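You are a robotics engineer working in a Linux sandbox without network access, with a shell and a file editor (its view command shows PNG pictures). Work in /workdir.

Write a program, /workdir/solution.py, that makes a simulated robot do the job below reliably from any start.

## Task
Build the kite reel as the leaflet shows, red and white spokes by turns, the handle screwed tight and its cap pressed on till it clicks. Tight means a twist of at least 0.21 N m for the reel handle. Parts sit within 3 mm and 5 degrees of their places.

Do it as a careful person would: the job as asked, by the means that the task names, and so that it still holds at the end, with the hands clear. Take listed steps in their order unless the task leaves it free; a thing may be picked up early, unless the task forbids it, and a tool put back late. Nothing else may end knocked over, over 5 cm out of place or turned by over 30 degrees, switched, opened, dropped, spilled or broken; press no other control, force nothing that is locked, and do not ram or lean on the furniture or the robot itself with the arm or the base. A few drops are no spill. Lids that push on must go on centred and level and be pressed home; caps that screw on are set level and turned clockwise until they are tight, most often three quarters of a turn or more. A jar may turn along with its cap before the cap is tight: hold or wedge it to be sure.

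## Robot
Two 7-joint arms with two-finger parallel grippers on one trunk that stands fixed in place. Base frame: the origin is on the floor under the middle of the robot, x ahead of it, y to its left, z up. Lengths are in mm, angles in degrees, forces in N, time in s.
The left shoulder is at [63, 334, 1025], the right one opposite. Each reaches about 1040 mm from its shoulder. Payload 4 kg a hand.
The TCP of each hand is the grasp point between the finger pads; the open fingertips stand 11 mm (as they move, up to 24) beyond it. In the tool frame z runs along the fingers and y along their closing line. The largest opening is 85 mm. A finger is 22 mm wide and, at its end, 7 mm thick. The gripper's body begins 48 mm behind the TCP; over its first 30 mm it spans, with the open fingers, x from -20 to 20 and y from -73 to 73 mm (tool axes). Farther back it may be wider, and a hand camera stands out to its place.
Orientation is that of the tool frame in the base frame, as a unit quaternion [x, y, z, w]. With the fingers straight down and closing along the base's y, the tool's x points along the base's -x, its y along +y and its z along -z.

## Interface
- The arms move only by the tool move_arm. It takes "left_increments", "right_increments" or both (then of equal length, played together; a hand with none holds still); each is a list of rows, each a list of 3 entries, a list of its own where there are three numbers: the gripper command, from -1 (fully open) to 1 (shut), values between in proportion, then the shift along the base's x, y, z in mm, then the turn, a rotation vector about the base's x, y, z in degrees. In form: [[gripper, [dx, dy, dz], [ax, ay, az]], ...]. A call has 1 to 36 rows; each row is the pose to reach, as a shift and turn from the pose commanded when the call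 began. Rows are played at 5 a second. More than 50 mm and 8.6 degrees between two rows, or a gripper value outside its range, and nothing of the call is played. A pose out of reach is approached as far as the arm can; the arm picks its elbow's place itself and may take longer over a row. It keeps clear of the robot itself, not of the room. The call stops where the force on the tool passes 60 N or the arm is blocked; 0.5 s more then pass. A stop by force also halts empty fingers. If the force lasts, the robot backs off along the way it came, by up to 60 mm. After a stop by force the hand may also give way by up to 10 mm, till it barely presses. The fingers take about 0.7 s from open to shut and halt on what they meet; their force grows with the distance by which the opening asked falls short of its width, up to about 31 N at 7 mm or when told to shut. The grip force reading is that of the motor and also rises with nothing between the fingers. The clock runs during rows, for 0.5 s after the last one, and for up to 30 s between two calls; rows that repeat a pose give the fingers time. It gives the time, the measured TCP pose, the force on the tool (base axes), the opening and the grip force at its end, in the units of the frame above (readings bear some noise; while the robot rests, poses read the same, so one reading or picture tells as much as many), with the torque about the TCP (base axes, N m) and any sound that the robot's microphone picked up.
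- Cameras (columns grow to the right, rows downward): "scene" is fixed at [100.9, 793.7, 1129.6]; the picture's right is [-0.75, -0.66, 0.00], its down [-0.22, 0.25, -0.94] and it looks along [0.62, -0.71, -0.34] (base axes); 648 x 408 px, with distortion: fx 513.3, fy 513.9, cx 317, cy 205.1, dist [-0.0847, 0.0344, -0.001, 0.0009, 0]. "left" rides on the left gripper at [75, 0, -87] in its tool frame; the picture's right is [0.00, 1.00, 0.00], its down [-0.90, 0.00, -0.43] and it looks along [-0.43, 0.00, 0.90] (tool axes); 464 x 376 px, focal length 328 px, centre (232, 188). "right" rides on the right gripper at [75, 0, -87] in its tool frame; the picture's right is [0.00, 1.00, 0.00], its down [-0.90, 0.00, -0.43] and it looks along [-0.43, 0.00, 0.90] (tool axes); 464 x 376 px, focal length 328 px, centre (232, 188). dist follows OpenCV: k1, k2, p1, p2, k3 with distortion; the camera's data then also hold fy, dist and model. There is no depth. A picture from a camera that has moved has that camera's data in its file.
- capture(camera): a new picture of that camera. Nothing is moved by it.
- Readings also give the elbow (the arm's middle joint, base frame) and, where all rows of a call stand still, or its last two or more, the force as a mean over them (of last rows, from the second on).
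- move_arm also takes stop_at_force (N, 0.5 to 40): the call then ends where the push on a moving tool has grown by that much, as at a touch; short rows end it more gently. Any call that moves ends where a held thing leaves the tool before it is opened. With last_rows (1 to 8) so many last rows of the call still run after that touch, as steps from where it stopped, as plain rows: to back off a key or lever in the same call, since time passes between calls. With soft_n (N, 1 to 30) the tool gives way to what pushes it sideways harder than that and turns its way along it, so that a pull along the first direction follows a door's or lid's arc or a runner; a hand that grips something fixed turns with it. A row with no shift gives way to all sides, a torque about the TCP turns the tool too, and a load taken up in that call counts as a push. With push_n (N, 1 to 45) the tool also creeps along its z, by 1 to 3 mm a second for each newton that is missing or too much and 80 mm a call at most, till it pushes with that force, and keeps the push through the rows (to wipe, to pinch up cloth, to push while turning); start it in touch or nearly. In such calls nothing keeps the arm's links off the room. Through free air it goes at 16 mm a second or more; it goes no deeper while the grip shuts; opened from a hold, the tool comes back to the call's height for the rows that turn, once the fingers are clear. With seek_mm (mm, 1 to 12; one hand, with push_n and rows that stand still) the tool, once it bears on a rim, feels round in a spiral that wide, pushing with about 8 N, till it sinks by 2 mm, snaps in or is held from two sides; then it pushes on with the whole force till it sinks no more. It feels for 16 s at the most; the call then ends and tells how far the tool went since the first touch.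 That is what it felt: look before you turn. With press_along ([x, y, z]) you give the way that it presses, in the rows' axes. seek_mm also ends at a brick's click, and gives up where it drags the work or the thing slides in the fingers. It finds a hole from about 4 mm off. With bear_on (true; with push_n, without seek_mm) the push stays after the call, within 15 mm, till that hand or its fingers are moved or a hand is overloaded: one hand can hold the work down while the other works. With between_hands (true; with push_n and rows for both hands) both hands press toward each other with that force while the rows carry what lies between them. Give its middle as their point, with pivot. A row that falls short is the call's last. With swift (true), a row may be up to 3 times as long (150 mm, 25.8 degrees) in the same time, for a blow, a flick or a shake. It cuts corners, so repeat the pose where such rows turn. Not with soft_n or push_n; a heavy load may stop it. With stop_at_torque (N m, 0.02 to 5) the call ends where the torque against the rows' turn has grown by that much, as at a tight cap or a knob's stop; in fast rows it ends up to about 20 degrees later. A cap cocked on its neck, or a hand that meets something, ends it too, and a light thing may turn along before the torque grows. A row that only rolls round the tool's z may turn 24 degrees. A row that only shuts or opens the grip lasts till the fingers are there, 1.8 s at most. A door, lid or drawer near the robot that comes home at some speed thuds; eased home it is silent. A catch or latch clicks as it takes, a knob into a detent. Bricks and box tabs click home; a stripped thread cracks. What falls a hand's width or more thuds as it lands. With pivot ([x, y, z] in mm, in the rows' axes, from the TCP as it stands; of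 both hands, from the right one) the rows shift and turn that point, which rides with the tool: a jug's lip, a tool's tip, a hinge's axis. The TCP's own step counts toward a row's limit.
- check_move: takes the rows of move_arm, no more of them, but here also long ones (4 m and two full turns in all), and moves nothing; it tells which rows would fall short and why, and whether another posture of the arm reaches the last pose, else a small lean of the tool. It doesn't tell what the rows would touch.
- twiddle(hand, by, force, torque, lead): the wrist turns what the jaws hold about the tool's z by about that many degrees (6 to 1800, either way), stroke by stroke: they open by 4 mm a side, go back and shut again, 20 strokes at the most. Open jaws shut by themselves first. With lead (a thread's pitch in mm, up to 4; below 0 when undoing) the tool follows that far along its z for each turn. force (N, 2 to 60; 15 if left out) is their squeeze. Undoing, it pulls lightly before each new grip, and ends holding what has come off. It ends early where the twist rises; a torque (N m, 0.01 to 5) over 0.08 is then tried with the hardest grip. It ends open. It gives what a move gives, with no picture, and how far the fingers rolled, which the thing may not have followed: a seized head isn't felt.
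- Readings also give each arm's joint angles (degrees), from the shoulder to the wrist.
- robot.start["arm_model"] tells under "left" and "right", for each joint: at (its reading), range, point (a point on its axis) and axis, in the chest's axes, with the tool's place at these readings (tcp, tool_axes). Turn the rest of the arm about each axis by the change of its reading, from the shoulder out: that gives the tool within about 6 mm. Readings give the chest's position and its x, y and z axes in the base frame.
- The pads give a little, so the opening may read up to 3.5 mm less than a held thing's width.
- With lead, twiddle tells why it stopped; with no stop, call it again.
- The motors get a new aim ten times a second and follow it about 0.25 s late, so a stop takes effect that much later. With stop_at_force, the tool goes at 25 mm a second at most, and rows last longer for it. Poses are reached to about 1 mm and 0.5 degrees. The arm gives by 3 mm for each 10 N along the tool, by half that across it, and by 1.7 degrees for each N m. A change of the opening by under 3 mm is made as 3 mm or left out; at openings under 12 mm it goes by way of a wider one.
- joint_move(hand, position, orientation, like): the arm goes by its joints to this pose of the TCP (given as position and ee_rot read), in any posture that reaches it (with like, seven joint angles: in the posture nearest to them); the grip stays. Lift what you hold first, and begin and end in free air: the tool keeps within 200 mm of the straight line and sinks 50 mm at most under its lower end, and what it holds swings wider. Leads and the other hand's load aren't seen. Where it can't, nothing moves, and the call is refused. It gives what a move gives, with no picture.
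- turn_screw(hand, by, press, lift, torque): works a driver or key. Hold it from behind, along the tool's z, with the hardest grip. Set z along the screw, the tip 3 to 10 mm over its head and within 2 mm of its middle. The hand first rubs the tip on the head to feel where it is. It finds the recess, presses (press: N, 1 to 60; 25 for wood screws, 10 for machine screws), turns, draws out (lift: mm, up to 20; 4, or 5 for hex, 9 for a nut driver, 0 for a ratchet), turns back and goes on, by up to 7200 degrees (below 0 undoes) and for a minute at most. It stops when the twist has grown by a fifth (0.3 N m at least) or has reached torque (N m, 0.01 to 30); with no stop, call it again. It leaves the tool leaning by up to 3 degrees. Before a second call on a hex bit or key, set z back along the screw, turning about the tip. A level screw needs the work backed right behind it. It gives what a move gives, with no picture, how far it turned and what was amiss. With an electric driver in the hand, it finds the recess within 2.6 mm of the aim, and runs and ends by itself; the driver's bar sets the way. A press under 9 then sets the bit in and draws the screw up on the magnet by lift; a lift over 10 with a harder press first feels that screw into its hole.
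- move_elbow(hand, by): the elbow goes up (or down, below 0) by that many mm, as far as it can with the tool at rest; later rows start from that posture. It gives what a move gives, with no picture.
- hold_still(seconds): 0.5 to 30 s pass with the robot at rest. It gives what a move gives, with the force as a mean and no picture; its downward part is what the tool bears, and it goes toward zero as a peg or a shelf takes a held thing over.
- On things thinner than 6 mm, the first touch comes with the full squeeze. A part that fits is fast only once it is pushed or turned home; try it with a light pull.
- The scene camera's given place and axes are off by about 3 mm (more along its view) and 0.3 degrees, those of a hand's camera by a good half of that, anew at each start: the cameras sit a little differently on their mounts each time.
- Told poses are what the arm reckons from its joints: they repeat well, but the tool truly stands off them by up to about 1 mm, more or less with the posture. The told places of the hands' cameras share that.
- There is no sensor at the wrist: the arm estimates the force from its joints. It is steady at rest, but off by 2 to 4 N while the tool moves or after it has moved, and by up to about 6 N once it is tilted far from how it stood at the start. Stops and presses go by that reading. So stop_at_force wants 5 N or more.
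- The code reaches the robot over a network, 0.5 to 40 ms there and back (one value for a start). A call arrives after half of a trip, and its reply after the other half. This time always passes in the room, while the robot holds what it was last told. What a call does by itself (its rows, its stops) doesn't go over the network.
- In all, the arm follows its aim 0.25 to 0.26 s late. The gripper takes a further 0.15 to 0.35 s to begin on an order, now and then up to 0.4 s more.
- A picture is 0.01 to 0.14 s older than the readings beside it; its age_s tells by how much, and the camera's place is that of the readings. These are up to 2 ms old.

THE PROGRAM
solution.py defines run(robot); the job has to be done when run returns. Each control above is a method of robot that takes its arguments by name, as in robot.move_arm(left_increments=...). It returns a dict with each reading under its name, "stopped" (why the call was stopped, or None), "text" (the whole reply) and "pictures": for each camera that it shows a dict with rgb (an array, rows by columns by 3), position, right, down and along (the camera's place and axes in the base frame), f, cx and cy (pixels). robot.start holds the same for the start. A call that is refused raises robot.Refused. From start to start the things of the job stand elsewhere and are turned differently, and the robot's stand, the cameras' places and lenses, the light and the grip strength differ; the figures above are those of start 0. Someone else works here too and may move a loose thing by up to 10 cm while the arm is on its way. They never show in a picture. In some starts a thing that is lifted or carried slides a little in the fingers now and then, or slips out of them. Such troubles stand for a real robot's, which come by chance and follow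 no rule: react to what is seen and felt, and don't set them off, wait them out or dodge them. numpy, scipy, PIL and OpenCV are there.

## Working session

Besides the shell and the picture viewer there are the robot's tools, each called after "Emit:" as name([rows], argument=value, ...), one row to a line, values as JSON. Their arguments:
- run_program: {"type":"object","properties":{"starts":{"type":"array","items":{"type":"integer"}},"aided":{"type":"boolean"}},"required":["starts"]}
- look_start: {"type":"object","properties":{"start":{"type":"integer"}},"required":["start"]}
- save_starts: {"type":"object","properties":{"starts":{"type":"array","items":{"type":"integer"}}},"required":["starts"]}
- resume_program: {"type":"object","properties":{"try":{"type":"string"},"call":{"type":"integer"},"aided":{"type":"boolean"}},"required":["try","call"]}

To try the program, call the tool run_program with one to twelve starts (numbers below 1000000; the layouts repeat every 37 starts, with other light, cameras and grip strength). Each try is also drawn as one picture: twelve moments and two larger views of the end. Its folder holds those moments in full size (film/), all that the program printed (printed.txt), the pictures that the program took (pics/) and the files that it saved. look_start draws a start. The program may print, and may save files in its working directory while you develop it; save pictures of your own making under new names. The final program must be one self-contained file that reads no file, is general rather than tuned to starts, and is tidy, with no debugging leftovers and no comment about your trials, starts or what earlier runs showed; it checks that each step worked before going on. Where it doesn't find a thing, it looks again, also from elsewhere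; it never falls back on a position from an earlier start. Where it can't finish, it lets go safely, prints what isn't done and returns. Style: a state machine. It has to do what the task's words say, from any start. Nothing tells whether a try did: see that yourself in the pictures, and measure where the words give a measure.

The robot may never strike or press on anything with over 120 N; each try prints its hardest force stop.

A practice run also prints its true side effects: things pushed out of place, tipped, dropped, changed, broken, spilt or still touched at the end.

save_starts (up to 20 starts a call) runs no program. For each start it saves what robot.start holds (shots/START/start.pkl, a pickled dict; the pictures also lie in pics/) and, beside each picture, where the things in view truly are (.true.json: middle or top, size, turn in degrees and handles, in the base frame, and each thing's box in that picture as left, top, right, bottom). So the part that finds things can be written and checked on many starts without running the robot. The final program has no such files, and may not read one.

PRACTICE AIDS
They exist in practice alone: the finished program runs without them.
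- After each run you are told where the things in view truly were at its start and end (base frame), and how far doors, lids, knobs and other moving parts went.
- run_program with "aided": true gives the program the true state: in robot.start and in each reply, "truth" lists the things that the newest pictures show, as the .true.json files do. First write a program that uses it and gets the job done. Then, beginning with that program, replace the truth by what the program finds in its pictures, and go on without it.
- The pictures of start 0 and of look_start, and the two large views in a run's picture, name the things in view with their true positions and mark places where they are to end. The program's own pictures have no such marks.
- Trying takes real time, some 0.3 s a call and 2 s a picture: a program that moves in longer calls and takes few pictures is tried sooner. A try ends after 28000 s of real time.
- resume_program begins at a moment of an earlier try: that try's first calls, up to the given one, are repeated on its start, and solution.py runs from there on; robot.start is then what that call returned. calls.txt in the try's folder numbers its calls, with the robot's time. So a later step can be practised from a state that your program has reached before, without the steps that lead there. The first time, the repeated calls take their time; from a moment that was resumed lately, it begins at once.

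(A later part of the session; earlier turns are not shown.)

Emit:
run_program(starts=[42,83,65,55], aided=true)

```text
start 42: the program ran to its end; ended at 770 s after 471 calls; force stops 0; side effects: none; picture: runs/027_start42/film.png
truly, at the start (base frame, mm): reel disc with axle middle [645.0, 113.0, 813.0], turned -89.0 degrees; reel hub middle [726.0, 386.0, 776.0], turned 53.0 degrees; drilled reel disc middle [613.0, -88.0, 757.0], turned -173.0 degrees; ball bearing middle [530.0, 389.0, 748.0], turned 76.0 degrees; brass collar middle [606.0, 427.0, 750.0], turned 148.0 degrees; red spoke middle [654.0, 488.0, 787.0], turned -89.0 degrees; white spoke middle [654.0, 440.0, 787.0], turned -89.0 degrees; red spoke middle [657.0, 296.0, 787.0], turned -89.0 degrees; white spoke middle [655.0, 392.0, 787.0], turned -89.0 degrees; red spoke middle [656.0, 344.0, 787.0], turned -89.0 degrees; white spoke middle [657.0, 249.0, 787.0], turned -89.0 degrees; reel handle middle [750.0, -261.0, 760.0], turned -179.0 degrees; handle cap middle [620.0, -328.0, 749.0], turned -145.0 degrees; reel parts board middle [695.0, 114.0, 745.0], turned -89.0 degrees
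truly, at the end (base frame, mm): reel disc with axle middle [650.0, 116.0, 813.0], turned 154.0 degrees; reel hub middle [650.0, 116.0, 791.0], turned -89.0 degrees; drilled reel disc middle [650.0, 115.0, 837.0], turned 93.0 degrees; ball bearing middle [650.0, 116.0, 851.0], turned -71.0 degrees; brass collar middle [650.0, 115.0, 862.0], turned -14.0 degrees; red spoke middle [646.0, 178.0, 791.0], turned 94.0 degrees; white spoke middle [594.0, 143.0, 791.0], turned 95.0 degrees; red spoke middle [598.0, 81.0, 791.0], turned 170.0 degrees; white spoke middle [701.0, 150.0, 791.0], turned 80.0 degrees; red spoke middle [705.0, 88.0, 791.0], turned 64.0 degrees; white spoke middle [654.0, 54.0, 791.0], turned 155.0 degrees; reel handle middle [650.0, 116.0, 917.0], turned 87.0 degrees; handle cap middle [650.0, 116.0, 966.0], turned -93.0 degrees
ll 0.27
   #385 roll 0.28
   #386 roll 0.07
   #387 roll 0.09
   #389 follow_reel True 0.80 [648.3 114.2 744.4] -26.4 err[ 0.3  0.2 -0.1] lean 0.0/0 spin -0.4
   #389 seat_miss handle 0.45 -0.3
   #389 handle_height -0.3 0.6 free 0.00 [(154.0, [648.0, 114.0, 813.0]), (90.0, [648.0, 114.0, 917.0])]
   #393 roll 0.13
   #394 roll 0.05
   #395 roll 0.21
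   #396 roll 0.15
   #398 follow_reel True 0.91 [648.9 114.9 744.4] -26.4 err[-0.1 -0.1 -0.1] lean 0.0/0 spin -0.4
   #398 seat_miss handle 0.36 -0.3
   #398 handle_height -0.3 0.0 free -0.04 [(154.0, [649.0, 115.0, 813.0]), (89.0, [649.0, 115.0, 917.0])]
   #401 roll 0.35
   #402 roll 0.17
   #403 roll 0.20
   #404 roll 0.20
   #406 follow_reel True 0.88 [649.2 115.4 744.4] -26.4 err[ 0.2  0.4 -0.1] lean 0.0/0 spin -0.4
   #406 seat_miss handle 0.37 -0.3
   #406 handle_height -0.3 0.0 free -0.06 [(154.0, [649.0, 115.0, 813.0]), (88.0, [649.0, 115.0, 917.0])]
   #410 roll 0.30
   #411 roll 0.12
   #412 roll 0.23
   #413 roll 0.21
   #415 follow_reel True 0.82 [649.8 115.4 744.6] -26.4 err[-0.2 -0.6  0.1] lean 0.0/0 spin -0.4
   #415 seat_miss handle 0.29 -0.3
   #415 handle_height -0.3 -0.1 free 0.09 [(154.0, [650.0, 116.0, 813.0]), (87.0, [650.0, 115.0, 917.0])]
== cap set on #420 t=674 real=1859
   #428 study cap err[ 0.  -0.6 -0.5] lean 22.4/22
   #436 pick right cap at [ 620.6 -335.2  764.7] tilt 22 J7 37 gap 32.0 hold [-0.3  0.  25.5] err[ 0.3 -0.5  0.1] lean 22.1/22
   #438 measure_hold x [ 0.6  0.1  0.2 -0.1 -4.4 -0. ] judge 0.65 -> 0.63 hold [-0.3  0.  25.5] err[ 0.5 -0.7  0.5] lean 0.0/2
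   #442 put_down [559.  -22.  769.6] [558.9 -22.2 744. ]
   #442 study cap err[ 1.6 -0.3  0.5] lean 0.0/0
   #452 pick left cap at [557.3 -21.2 769. ] tilt 0 J7 9 gap 32.0 hold [ 0.3 -0.  24.3] err[-0.4  0.7  1.2] lean 0.1/0
   #454 measure_hold x [ 0.3 -0.1 -0.  -0.   0.8  0. ] judge 0.64 -> 0.66 hold [ 0.3 -0.  24.3] err[-0.7  0.6  0.9] lean 0.2/0
   #454 follow_reel True 0.86 [649.8 115.8 744.2] -26.3 err[-0.2 -0.2 -0.3] lean 0.0/0 spin -0.3
   #457 insert depth 1.7 F [0.6 0.5 5.4]
   #460 follow_reel True 0.86 [649.7 115.6 744.3] -26.5 err[-0.3 -0.4 -0.2] lean 0.0/0 spin -0.5
   #460 seat_miss cap 0.92 1.0
== cap pressed home #460 t=750 real=2021
      #465 ['heard: snap']
   #465 stay {'push_n': 20.0} [649.7 116.6 998.6] F [-2.6  0.9 20.3]
   #469 follow_reel True 0.84 [649.7 115.5 744.3] -26.5 err[-0.3 -0.5 -0.2] lean 0.0/0 spin -0.5
   #469 seat_miss cap 0.90 0.1
the kite reel is built
end #471 t=770 real=2066

start 83: the program ran to its end; ended at 863 s after 508 calls; force stops 0; side effects: none; picture: runs/027_start83/film.png
truly, at the start (base frame, mm): reel disc with axle middle [630.0, 116.0, 813.0], turned -90.0 degrees; reel hub middle [590.0, 591.0, 750.0], turned 91.0 degrees; drilled reel disc middle [568.0, -98.0, 757.0], turned 87.0 degrees; ball bearing middle [531.0, 351.0, 748.0], turned -41.0 degrees; brass collar middle [583.0, 422.0, 750.0], turned -25.0 degrees; red spoke middle [647.0, 491.0, 787.0], turned -90.0 degrees; white spoke middle [647.0, 443.0, 787.0], turned -90.0 degrees; red spoke middle [646.0, 299.0, 787.0], turned -90.0 degrees; white spoke middle [646.0, 395.0, 787.0], turned -90.0 degrees; red spoke middle [646.0, 347.0, 787.0], turned -90.0 degrees; white spoke middle [645.0, 251.0, 787.0], turned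 -90.0 degrees; reel handle middle [691.0, -263.0, 760.0], turned -155.0 degrees; handle cap middle [585.0, -313.0, 752.0], turned 81.0 degrees; reel parts board middle [680.0, 116.0, 745.0], turned -90.0 degrees
truly, at the end (base frame, mm): reel disc with axle middle [635.0, 126.0, 813.0], turned 116.0 degrees; reel hub middle [635.0, 126.0, 791.0], turned -94.0 degrees; drilled reel disc middle [636.0, 126.0, 837.0], turned -64.0 degrees; ball bearing middle [635.0, 127.0, 851.0], turned 149.0 degrees; brass collar middle [635.0, 127.0, 862.0], turned 149.0 degrees; red spoke middle [670.0, 178.0, 791.0], turned 56.0 degrees; white spoke middle [609.0, 182.0, 791.0], turned 56.0 degrees; red spoke middle [573.0, 131.0, 791.0], turned 146.0 degrees; white spoke middle [697.0, 122.0, 791.0], turned 56.0 degrees; red spoke middle [662.0, 71.0, 791.0], turned 25.0 degrees; white spoke middle [600.0, 75.0, 791.0], turned 115.0 degrees; reel handle middle [635.0, 126.0, 917.0], turned 90.0 degrees; handle cap middle [635.0, 126.0, 966.0], turned 151.0 degrees
ean 0.0/0 spin 0.0
   #418 seat_miss handle 0.31 0.7
   #418 handle_height 0.7 -2.0 free 0.14 [(-100.0, [633.0, 124.0, 813.0]), (44.0, [633.0, 124.0, 918.0])]
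   #422 roll 0.29
   #424 follow_reel True 0.93 [633.2 124.3 743.6] -64.2 err[ 0.2 -0.7 -0.9] lean 0.0/0 spin -0.2
   #424 seat_miss handle 0.34 0.1
   #424 handle_height 0.1 -24.2 free 0.19 [(116.0, [633.0, 125.0, 813.0]), (136.0, [633.0, 125.0, 917.0])]
== handle tight #424 t=722 real=1751
   #432 stay {'push_n': 28.0, 'bear_on': True, 'press_along': [0, 0, -1]} [646.3  43.7 859.1] F [-6.1 -6.2 27.8]
   #432 hold_reel [646.3  43.7 859.1] F [-6.1 -6.2 27.8]
   #434 roll 0.37
   #435 roll 0.48
   #436 roll 0.73
   #437 roll 0.71
   #439 follow_reel True 0.88 [634.2 125.3 744. ] -64.0 err[ 0.2  0.3 -0.5] lean 0.0/0 spin 0.0
   #439 seat_miss handle 0.60 -0.1
   #439 handle_height -0.1 0.3 free 0.17 [(116.0, [634.0, 125.0, 813.0]), (92.0, [634.0, 125.0, 917.0])]
   #444 roll 0.72
   #445 roll 0.46
   #446 roll 0.70
   #447 roll 0.56
   #449 follow_reel True 0.89 [635.1 126.5 743.7] -64.2 err[ 0.1  0.5 -0.8] lean 0.0/0 spin -0.2
   #449 seat_miss handle 0.28 -0.1
   #449 handle_height -0.1 -0.2 free 0.30 [(116.0, [635.0, 126.0, 813.0]), (90.0, [635.0, 126.0, 917.0])]
== cap set on #454 t=769 real=1972
   #462 study cap err[0.8 0.8 1.3] lean 13.2/0
   #469 pick right cap at [ 586.1 -311.8  769.8] tilt 0 J7 39 gap 31.6 hold [-0.1 -0.  25.3] err[ 0.9  0.2 -0. ] lean 0.1/1
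   #471 measure_hold x [ 0.3 -0.3 -0.1  0.3  0.5 -0. ] judge 0.57 -> 0.56 hold [-0.1 -0.  25.3] err[ 0.4 -0.1  0.1] lean 0.4/1
   #475 put_down [541.5 -41.4 770. ] [541.4 -41.5 744. ]
   #475 study cap err[0.1 0.9 0.5] lean 0.0/0
   #485 pick left cap at [539.9 -42.3 769.6] tilt 0 J7 23 gap 31.2 hold [ 0.7  0.  24.9] err[-0.4 -0.8  0.2] lean 0.3/0
   #487 measure_hold x [-0.3  0.4 -0.3 -0.   0.6  0. ] judge 0.57 -> 0.63 hold [ 0.7  0.  24.9] err[ 0.4 -0.9  1. ] lean 0.3/0
   #487 follow_reel True 0.93 [635.1 126.2 743.9] -64.0 err[ 0.1  0.2 -0.6] lean 0.0/0 spin 0.0
   #491 insert depth 1.6 F [0.  0.7 6.5]
   #494 follow_reel True 0.88 [635.5 126.3 743.9] -64.0 err[ 0.5  0.3 -0.6] lean 0.0/0 spin -0.0
   #494 seat_miss cap 0.88 1.6
== cap pressed home #494 t=841 real=2111
      #502 ['heard: snap']
   #502 stay {'push_n': 20.0} [636.  126.5 998.7] F [-3.   1.1 20.1]
   #506 follow_reel True 0.89 [635.7 126.4 743.8] -63.9 err[ 0.7  0.4 -0.7] lean 0.0/0 spin 0.1
   #506 seat_miss cap 0.91 0.3
the kite reel is built
end #508 t=863 real=2153

start 65: the program ran to its end; ended at 791 s after 498 calls; force stops 0; side effects: reel cap is still touched; picture: runs/027_start65/film.png
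truly, at the start (base frame, mm): reel disc with axle middle [673.0, 83.0, 813.0], turned 180.0 degrees; reel hub middle [541.0, 148.0, 776.0], turned -61.0 degrees; drilled reel disc middle [680.0, -136.0, 757.0], turned -63.0 degrees; ball bearing middle [599.0, 295.0, 748.0], turned -19.0 degrees; brass collar middle [580.0, 374.0, 750.0], turned -90.0 degrees; red spoke middle [665.0, 433.0, 787.0], turned -90.0 degrees; white spoke middle [665.0, 385.0, 787.0], turned -90.0 degrees; red spoke middle [664.0, 241.0, 787.0], turned -90.0 degrees; white spoke middle [665.0, 337.0, 787.0], turned -90.0 degrees; red spoke middle [665.0, 289.0, 787.0], turned -90.0 degrees; white spoke middle [664.0, 193.0, 787.0], turned -90.0 degrees; reel handle middle [715.0, -364.0, 760.0], turned 118.0 degrees; handle cap middle [559.0, -316.0, 752.0], turned 41.0 degrees; reel parts board middle [699.0, 58.0, 745.0], turned -90.0 degrees
truly, at the end (base frame, mm): reel disc with axle middle [588.0, 36.0, 813.0], turned 30.0 degrees; reel hub middle [587.0, 36.0, 791.0], turned 135.0 degrees; drilled reel disc middle [588.0, 37.0, 837.0], turned 149.0 degrees; ball bearing middle [588.0, 37.0, 851.0], turned 160.0 degrees; brass collar middle [588.0, 37.0, 862.0], turned 86.0 degrees; red spoke middle [588.0, 98.0, 791.0], turned -1.0 degrees; white spoke middle [534.0, 68.0, 791.0], turned 89.0 degrees; red spoke middle [534.0, 6.0, 791.0], turned 134.0 degrees; white spoke middle [642.0, 67.0, 791.0], turned 44.0 degrees; red spoke middle [642.0, 5.0, 791.0], turned 134.0 degrees; white spoke middle [588.0, -26.0, 791.0], turned 150.0 degrees; reel handle middle [588.0, 36.0, 917.0], turned 153.0 degrees; handle cap middle [441.0, -505.0, 1018.0], turned -19.0 degrees
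.0/0 spin -0.3
   #442 seat_miss handle 0.47 -0.2
   #442 handle_height -0.2 -0.3 free 0.02 [(31.0, [587.0, 36.0, 813.0]), (156.0, [587.0, 36.0, 917.0])]
   #445 roll 0.20
   #446 roll 0.33
   #447 roll 0.18
   #448 roll 0.01
   #450 follow_reel True 0.94 [587.4  36.3 743.9] -29.5 err[ 0.4  0.3 -0.6] lean 0.0/0 spin 0.5
   #450 seat_miss handle 0.44 -0.3
   #450 handle_height -0.3 -0.2 free -0.01 [(30.0, [587.0, 36.0, 813.0]), (156.0, [587.0, 36.0, 917.0])]
   #454 roll 0.16
   #455 roll 0.36
   #456 roll 0.23
   #457 roll 0.09
   #459 follow_reel True 0.94 [587.5  36.2 744.1] -29.8 err[ 0.5  0.2 -0.4] lean 0.0/0 spin 0.2
   #459 seat_miss handle 0.45 -0.2
   #459 handle_height -0.2 -0.2 free 0.07 [(30.0, [587.0, 36.0, 813.0]), (155.0, [587.0, 36.0, 917.0])]
   #463 roll 0.20
   #464 roll 0.25
   #465 roll 0.22
   #466 roll -0.03
   #468 follow_reel True 0.95 [588.2  36.3 744.2] -30.2 err[ 0.2  0.3 -0.3] lean 0.0/0 spin -0.2
   #468 seat_miss handle 0.45 -0.2
   #468 handle_height -0.2 -0.4 free 0.01 [(30.0, [588.0, 36.0, 813.0]), (154.0, [588.0, 36.0, 917.0])]
   #472 roll 0.20
   #473 roll 0.32
   #474 roll 0.21
   #475 roll 0.13
   #477 follow_reel True 0.96 [588.5  36.4 744.1] -30.5 err[ 0.5  0.4 -0.4] lean 0.0/0 spin -0.5
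   #477 seat_miss handle 0.46 -0.2
   #477 handle_height -0.2 -0.3 free 0.01 [(30.0, [588.0, 36.0, 813.0]), (153.0, [588.0, 36.0, 917.0])]
== cap set on #482 t=740 real=2542
   #482 study cap err[-1.3 -0.2  0.5] lean 0.0/0
   #493 pick right cap at [ 557.3 -318.8  769.8] tilt 12 J7 -101 gap 32.0 hold [-1.   0.  25.6] err[0.6 1.  0.1] lean 0.2/0
   #496 measure_hold x [  4.4  -0.6  -2.8   0.1 -13.6  -0.1] judge 0.50 -> 0.66 hold [ 0.2 -0.6 22.2] err[3.6 0.7 4. ] lean 13.5/0
cap set on: no way to bring the cap to its place
== cap set on #496 t=769 real=2610
cap set on: no place to put the cap down
== cap set on #496 t=769 real=2611
cap set on: no place to put the cap down
== cap set on #496 t=769 real=2613
cap set on: no place to put the cap down
== cap set on #496 t=769 real=2614
cap set on: no place to put the cap down
== cap set on #496 t=769 real=2615
cap set on: no place to put the cap down
== cap set on #496 t=769 real=2617
cap set on: no place to put the cap down
== cap set on #496 t=769 real=2618
cap set on: no place to put the cap down
== cap set on #496 t=769 real=2619
cap set on: no place to put the cap down
not done: cap set on, cap pressed home
clearing the right hand: no place to put the cap down
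end #498 t=791 real=2678

start 55: the program ran to its end; ended at 685 s after 412 calls; force stops 0; side effects: none; picture: runs/027_start55/film.png
truly, at the start (base frame, mm): reel disc with axle middle [638.0, 70.0, 813.0], turned -90.0 degrees; reel hub middle [579.0, 260.0, 776.0], turned -49.0 degrees; drilled reel disc middle [684.0, -124.0, 757.0], turned -87.0 degrees; ball bearing middle [550.0, 346.0, 748.0], turned -62.0 degrees; brass collar middle [617.0, 335.0, 750.0], turned -157.0 degrees; red spoke middle [653.0, 445.0, 787.0], turned -90.0 degrees; white spoke middle [653.0, 397.0, 787.0], turned -90.0 degrees; red spoke middle [653.0, 253.0, 787.0], turned -90.0 degrees; white spoke middle [653.0, 349.0, 787.0], turned -90.0 degrees; red spoke middle [653.0, 301.0, 787.0], turned -90.0 degrees; white spoke middle [653.0, 205.0, 787.0], turned -90.0 degrees; reel handle middle [582.0, -372.0, 758.0], turned -90.0 degrees; handle cap middle [532.0, -260.0, 752.0], turned 82.0 degrees; reel parts board middle [688.0, 70.0, 745.0], turned -90.0 degrees
truly, at the end (base frame, mm): reel disc with axle middle [639.0, 68.0, 813.0], turned 114.0 degrees; reel hub middle [639.0, 68.0, 791.0], turned 134.0 degrees; drilled reel disc middle [639.0, 68.0, 837.0], turned 115.0 degrees; ball bearing middle [639.0, 68.0, 851.0], turned 114.0 degrees; brass collar middle [639.0, 68.0, 862.0], turned 15.0 degrees; red spoke middle [675.0, 119.0, 791.0], turned 54.0 degrees; white spoke middle [614.0, 125.0, 791.0], turned 69.0 degrees; red spoke middle [577.0, 74.0, 791.0], turned 129.0 degrees; white spoke middle [701.0, 62.0, 791.0], turned 40.0 degrees; red spoke middle [665.0, 12.0, 791.0], turned 114.0 degrees; white spoke middle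 [603.0, 18.0, 791.0], turned 115.0 degrees; reel handle middle [639.0, 68.0, 917.0], turned 73.0 degrees; handle cap middle [639.0, 68.0, 966.0], turned 107.0 degrees
37.4  65.2 743.3] -45.8 err[ 0.4 -1.8 -1.2] lean 0.0/0 spin -0.8
   #327 seat_miss handle 0.46 0.9
   #327 handle_height 0.9 -2.1 free 0.05 [(-105.0, [637.0, 67.0, 813.0]), (29.0, [637.0, 67.0, 918.0])]
   #330 roll 0.03
   #332 follow_reel True 0.90 [636.4  65.9 743.6] -66.0 err[-0.6 -1.1 -0.9] lean 0.0/0 spin -0.0
   #332 seat_miss handle 0.45 0.2
   #332 handle_height 0.2 -20.2 free -0.09 [(114.0, [637.0, 67.0, 813.0]), (120.0, [637.0, 67.0, 917.0])]
== handle tight #332 t=554 real=1382
   #341 stay {'push_n': 28.0, 'bear_on': True, 'press_along': [0, 0, -1]} [644.  -15.2 859.6] F [-8.5 -7.5 29.3]
   #341 hold_reel [644.  -15.2 859.6] F [-8.5 -7.5 29.3]
   #343 roll 0.19
   #344 roll 0.21
   #345 roll -0.01
   #346 roll 0.32
   #348 follow_reel True 0.89 [636.7  66.6 744.4] -65.5 err[-1.3 -0.4 -0.1] lean 0.0/0 spin -0.5
   #348 seat_miss handle 0.59 -0.0
   #348 handle_height -0.0 0.5 free -0.08 [(115.0, [638.0, 67.0, 813.0]), (90.0, [638.0, 67.0, 917.0])]
   #351 roll 0.12
   #352 roll 0.23
   #353 roll 0.67
   #354 roll 0.51
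   #356 follow_reel True 0.87 [637.6  67.  744.4] -65.5 err[-0.4  0.  -0.1] lean 0.0/0 spin -0.5
   #356 seat_miss handle 0.47 -0.2
   #356 handle_height -0.2 0.1 free -0.10 [(115.0, [638.0, 67.0, 813.0]), (74.0, [638.0, 67.0, 917.0])]
   #361 roll 0.55
   #362 roll 0.19
   #363 roll 0.13
   #364 roll 0.35
   #366 follow_reel True 0.88 [637.8  67.4 744.3] -65.5 err[-1.2 -0.6 -0.2] lean 0.0/0 spin 0.5
   #366 seat_miss handle 0.49 -0.1
   #366 handle_height -0.1 -0.1 free -0.09 [(114.0, [639.0, 68.0, 813.0]), (73.0, [639.0, 68.0, 917.0])]
== cap set on #371 t=610 real=1677
   #379 study cap err[0.2 0.4 0.5] lean 0.0/0
   #388 pick left cap at [ 528.4 -258.5  770.3] tilt 12 J7 2 gap 31.6 hold [-1.5  0.  25.6] err[-0.9 -1.1  1.4] lean 0.3/0
   #391 measure_hold x [-0.1 -0.1  0.3 -0.   0.6 -0. ] judge 0.62 -> 0.63 hold [-1.5  0.  25.6] err[-0.5 -0.9  1.7] lean 0.2/0
   #391 follow_reel True 0.80 [638.1  67.7 743.9] -65.6 err[-0.9 -0.3 -0.6] lean 0.0/0 spin 0.4
   #395 insert depth 1.9 F [-2.  -0.5  4.2]
   #398 follow_reel True 0.86 [638.4  67.4 744.4] -65.7 err[-0.6 -0.6 -0.1] lean 0.0/0 spin 0.3
   #398 seat_miss cap 0.92 1.5
== cap pressed home #398 t=662 real=1781
      #406 ['heard: snap']
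   #406 stay {'push_n': 20.0} [638.2  67.4 998.9] F [-1.3 -0.3 20.2]
   #410 follow_reel True 0.88 [638.4  67.5 744.3] -65.6 err[-0.6 -0.5 -0.2] lean 0.0/0 spin 0.4
   #410 seat_miss cap 0.90 0.3
the kite reel is built
end #412 t=685 real=1826
```

```bash
cd /workdir; wc -l src/*.py devhook.py; cat src/p1.py
```

```text
  284 src/p1.py
  301 src/p2.py
  250 src/p3.py
  313 src/p4.py
  700 src/p5.py
  104 devhook.py
 1952 total
"""Builds the kite reel: hub, spokes, drilled disc, bearing, collar, handle and cap.

Every part is a turned shape that is found and measured by fitting its outline to the
pictures of the hand cameras. The left hand assembles. The right hand passes it what lies
too far off and holds the reel while the handle is tightened. Units: mm, degrees, N.
"""
import functools
import itertools
import re

import cv2
import numpy as np
from scipy.spatial.transform import Rotation

UP = np.array([0.0, 0.0, 1.0])


# ---------------------------------------------------------------- geometry

def unit(v):
    return v / np.maximum(np.linalg.norm(v, axis=-1, keepdims=True), 1e-9)


def turn(vector):
    """The rotation matrix of a rotation vector."""
    return Rotation.from_rotvec(vector, degrees=True).as_matrix()


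def turn_of(matrix):
    return Rotation.from_matrix(matrix).as_rotvec(degrees=True)


def turn_onto(a, b):
    """The least rotation that takes direction a to direction b."""
    normal = np.cross(a, b)
    if np.linalg.norm(normal) < 1e-9:
        normal = np.cross(a, [0.6, 0.8, 0.0]) * 1e-9
    return turn(unit(normal) * angle_between(a, b))


def angle_between(a, b):
    return np.degrees(np.arctan2(np.linalg.norm(np.cross(a, b)), np.dot(a, b)))


def heading(angle):
    return np.array([np.cos(np.radians(angle)), np.sin(np.radians(angle)), 0.0])


def bearing_of(v):
    return np.degrees(np.arctan2(v[1], v[0]))


def wrap(angle, period=360.0):
    return (angle + period / 2) % period - period / 2


def flat_distance(a, b):
    return float(np.hypot(a[0] - b[0], a[1] - b[1]))


class Pose:
    """A place p and axes R (as columns)."""

    def __init__(self, p, R=np.eye(3)):
        self.p, self.R = np.array(p, float), np.array(R, float)

    def __mul__(self, other):
        return Pose(self.out(other.p), self.R @ other.R)

    def inverse(self):
        return Pose(-self.p @ self.R, self.R.T)

    def out(self, points):
        return np.asarray(points, float) @ self.R.T + self.p

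    def into(self, points):
        return (points - self.p) @ self.R

    def moved(self, shift):
        return Pose(self.p + shift, self.R)

    def turned(self, rotation, about):
        return Pose(about + rotation @ (self.p - about), rotation @ self.R)

    @property
    def axis(self):
        return self.R[:, 2]


def ring(radius, height, angles):
    radius, height, angles = np.broadcast_arrays(radius, height, angles)
    return np.stack([radius * np.cos(angles), radius * np.sin(angles), height], -1)


class Shape:
    """A turned part. Its profile lists (radius, height, paint of the stretch that follows),
    out along the bottom, up the side and in over the top. grip gives the width between the
    pads, the height at which they hold, and how far that spot lies beyond the TCP."""

    GRAIN = 0.25
    BORDER = 4.0

    def __init__(self, name, profile, grip, holes=None, two_way=False):
        self.name, self.holes, self.two_way = name, holes, two_way
        self.width, self.grip_height, self.grip_depth = grip
        self.corners = np.array([row[:2] for row in profile], float)
        self.paints = [row[2] for row in profile]
        self.runs = np.roll(self.corners, -1, 0) - self.corners
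        self.normals = unit(self.runs[:, ::-1] * [1, -1])
        self.radius, self.height = self.corners.max(0)
        self.middle = UP * self.height / 2
        self.size = np.hypot(self.radius, self.height / 2)
        bend = (self.normals * np.roll(self.normals, 1, 0)).sum(1)
        self.creases = [bend[i] < 0.75 or paint != self.paints[i - 1]
                        for i, paint in enumerate(self.paints)]
        cells = (self.corners + [0, self.BORDER]) / self.GRAIN
        section = np.zeros((cells.max(0)[::-1] + self.BORDER / self.GRAIN).astype(int), np.uint8)
        cv2.fillPoly(section, [np.round(cells).astype(np.int32)], 1)
        self.section = cv2.erode(section, np.ones((3, 3), np.uint8)) > 0
        self.skin, self.skin_normals, self.skin_paints = self.cover(max(2.5, self.size / 14))

    def cover(self, spacing):
        """Points spread over the surface, with their normals and paints."""
        points, normals, paints = [], [], []
        for corner, run, normal, paint in zip(self.corners, self.runs, self.normals, self.paints):
            steps = int(np.ceil(np.linalg.norm(run) / spacing)) if paint not in (None, 'bore') else 0
            for step in range(steps):
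                radius, height = corner + run * (step + 0.5) / steps
                count = max(6, int(2 * np.pi * radius / spacing))
                angles = (np.arange(count) + step % 2 / 2) * 2 * np.pi / count
                points.append(ring(radius, height, angles))
                normals.append(ring(normal[0], normal[1], angles))
                paints += [paint] * count
        return np.concatenate(points), np.concatenate(normals), np.array(paints)

    def contains(self, points):
        rows = ((points[..., 2] + self.BORDER) / self.GRAIN + 0.5).astype(int)
        columns = (np.hypot(points[..., 0], points[..., 1]) / self.GRAIN + 0.5).astype(int)
        return self.section[np.clip(rows, 0, self.section.shape[0] - 1),
                            np.minimum(columns, self.section.shape[1] - 1)]

    def outline(self, eye, spacing, holes=True):
        """Points and tangents of the edges that an eye at this place could see, and the
        number of the edge that each lies on."""
        points, tangents, edges = [], [], []
        eye_radius, eye_angle = np.hypot(eye[0], eye[1]), np.arctan2(eye[1], eye[0])
        for i, ((radius, height), run) in enumerate(zip(self.corners, self.runs)):
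            normal = self.normals[i]
            if radius > 0:
                count = int(np.clip(2 * np.pi * radius / spacing, 12, 90))
                angles = np.arange(count) * 2 * np.pi / count
                outward = eye_radius * np.cos(angles - eye_angle) - radius
                before, after = (n[0] * outward + n[1] * (eye[2] - height) > 0
                                 for n in (self.normals[i - 1], normal))
                angles = angles[(before | after) if self.creases[i] else (before != after)]
                points.append(ring(radius, height, angles))
                tangents.append(ring(1.0, 0.0, angles + np.pi / 2))
                edges.append(np.full(len(angles), 2 * i))
            if normal[0] > 0.1:
                lean = normal[1] * (eye[2] - height) / normal[0]
                cosine = (radius - lean) / max(eye_radius, 1e-6)
                count = int(np.linalg.norm(run) / spacing + 0.5)
                if abs(cosine) < 1 and count:
                    share = (np.arange(count) + 0.5) / count
                    for angle in eye_angle + np.arccos(cosine) * np.array([-1, 1]):
                        points.append(ring(radius + run[0] * share, height + run[1] * share, angle))
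                        tangents.append(np.tile(unit(ring(run[0], run[1], angle)), (count, 1)))
                        edges.append(np.full(count, 2 * i + 1))
        if self.holes and holes:
            radius, height = self.holes
            angles = np.arange(12) * np.pi / 6
            for hole in range(6):
                points.append(ring(radius, height, angles) + SPOKE_CIRCLE * heading(60 * hole))
                tangents.append(ring(1.0, 0.0, angles + np.pi / 2))
                edges.append(np.full(12, -1))
        return np.concatenate(points), np.concatenate(tangents), np.concatenate(edges)


def disc_face(height):
    return [(0, 0, 'blue'), (84.9, 0, 'blue'), (84.7, height, 'blue'), (79.3, height, 'white'),
            (75.8, height, 'blue'), (47.3, height, 'white'), (43.8, height, 'blue'),
            (39.3, height, 'red'), (35.8, height, 'blue')]


def spoke_shape(colour):
    return Shape(colour + ' spoke', [
        (0, 0, 'wood'), (4.9, 0, 'wood'), (4.9, 10.3, colour), (8.9, 10.3, colour),
        (8.9, 75.6, colour), (4.9, 75.6, 'wood'), (4.9, 84.5, 'wood'), (0, 84.5, None)],
        grip=(18, 64, 13), two_way=True)


SPOKE_CIRCLE = 62.0
SHOULDER = (8.9, 80.6)
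BASE = Shape('disc with axle', [
    *disc_face(15), (4.9, 15, 'steel'), (4.9, 137, 'steel'), (0, 137, None)],
    grip=(10, 94, 5), holes=(5.5, 15))
DISC = Shape('drilled disc', [
    *disc_face(12), (21.8, 12, 'blue'), (21.8, 25.5, 'blue'), (16, 25.5, 'blue'),
    (16, 22.6, 'blue'), (5.3, 22.6, 'bore'), (0, 22.6, None)], grip=(43, 20, 16.5), holes=(5.8, 12))
HUB = Shape('hub', [
    (0, 0, 'dark'), (5.3, 0, 'wood'), (15.6, 0, 'wood'), (15.6, 65.3, 'wood'), (5.3, 65.3, 'dark'),
    (0, 65.3, None)], grip=(32, 54, 16), two_way=True)
SPOKES = RED_SPOKE, WHITE_SPOKE = spoke_shape('red'), spoke_shape('white')
BEARING = Shape('ball bearing', [
    (5.1, 0, 'steel'), (8.2, 0, 'seal'), (12.3, 0, 'steel'), (14.6, 0, 'steel'),
    (14.6, 9, 'steel'), (12.3, 9, 'seal'), (8.2, 9, 'steel'), (5.1, 9, 'bore')],
    grip=(29, 5, 20), two_way=True)
COLLAR = Shape('brass collar', [
    (5.2, 0, 'brass'), (10.6, 0, 'brass'), (10.6, 12, 'brass'), (5.2, 12, 'bore')],
    grip=(21, 6, 20), two_way=True)
HANDLE = Shape('handle', [
    (0, 15, 'bore'), (5, 15, 'bore'), (5, 0, 'brass'), (13.3, 0, 'brass'), (13.3, 17.1, 'brown'),
    (15.5, 24.4, 'brown'), (15.9, 84.5, 'brown'), (14.5, 89.9, 'brown'), (10.1, 89.9, 'wood'),
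    (10.1, 96.5, 'wood'), (8.6, 99, 'wood'), (0, 99, None)], grip=(32, 67, 12))
CAP = Shape('cap', [
    (0, 9, 'bore'), (10, 9, 'bore'), (10, 0, 'red'), (15.8, 0, 'red'), (15.9, 12.6, 'red'),
    (12, 14.5, 'red'), (7, 16.1, 'red'), (0, 17, None)], grip=(32, 6, 19.5))
OVER = turn([180, 0, 0])


class Thing:
    """A part and what is known of where it is. Once fitted it has a seat on the reel."""

    def __init__(self, shape, pose=None):
        self.shape, self.pose = shape, pose
        self.seat = None
        self.last_seen = None
        self.views = []

    @property
    def middle(self):
        return self.pose.out(self.shape.middle)

    @property
    def skin(self):
        return self.pose.out(self.shape.skin)

    @property
    def lean(self):
        return angle_between(self.pose.axis, UP)

    def lose(self):
        self.last_seen, self.pose, self.seat = self.middle, None, None

    def distances(self, points):
        """How far the points lie outside the cylinder that encloses the thing."""
        local = self.pose.into(points) - self.shape.middle
        beyond = np.stack([np.hypot(local[..., 0], local[..., 1]) - self.shape.radius,
                           np.abs(local[..., 2]) - self.shape.height / 2], -1)
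        return np.linalg.norm(np.maximum(beyond, 0), axis=-1) + np.minimum(beyond.max(-1), 0)

    def overlaps(self, other):
        inner = self.middle + 0.7 * (self.skin - self.middle)
        return other.shape.contains(other.pose.into(inner)).mean() > 0.1


def tool_axes(yaw, tilt=0.0):
    """Fingers down, the camera on the side of this yaw, the fingers swung toward it by tilt."""
    return turn([0, 0, yaw]) @ turn([0, -tilt, 0]) @ OVER


def finger_length(gap):
    return 24 - 13 * (gap / 85) ** 2.5


def hand_boxes(gap):
    """The hand as boxes (lowest and highest corner) in the tool frame, for y above 0."""
    inner, tip = gap / 2, finger_length(gap)
    return np.array([
        [[-11, inner, tip - 38], [11, inner + 7, tip]],
        [[-14, inner + 1, -50], [14, inner + 16, tip - 33]],
        [[-12, inner + 8, -60], [12, inner + 29, tip - 42]],
        [[-12, inner + 8, -78], [12, max(54, inner + 31), tip - 56]],
        [[-20, 0, -78], [20, max(64, inner + 31), -48]],
        [[-42, 0, -140], [42, 64, -78]],
        [[40, 0, -125], [102, 26, -72]],
        [[-48, 0, -330], [48, 48, -140]]], float)


def box_distances(points, boxes):
    """How far each point (tool frame) lies outside each box; below 0 inside."""
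    mirrored = np.stack([points[..., 0], np.abs(points[..., 1]), points[..., 2]], -1)[..., None, :]
    beyond = np.maximum(boxes[:, 0] - mirrored, mirrored - boxes[:, 1])
    return np.linalg.norm(np.maximum(beyond, 0), axis=-1) + np.minimum(beyond.max(-1), 0)
```

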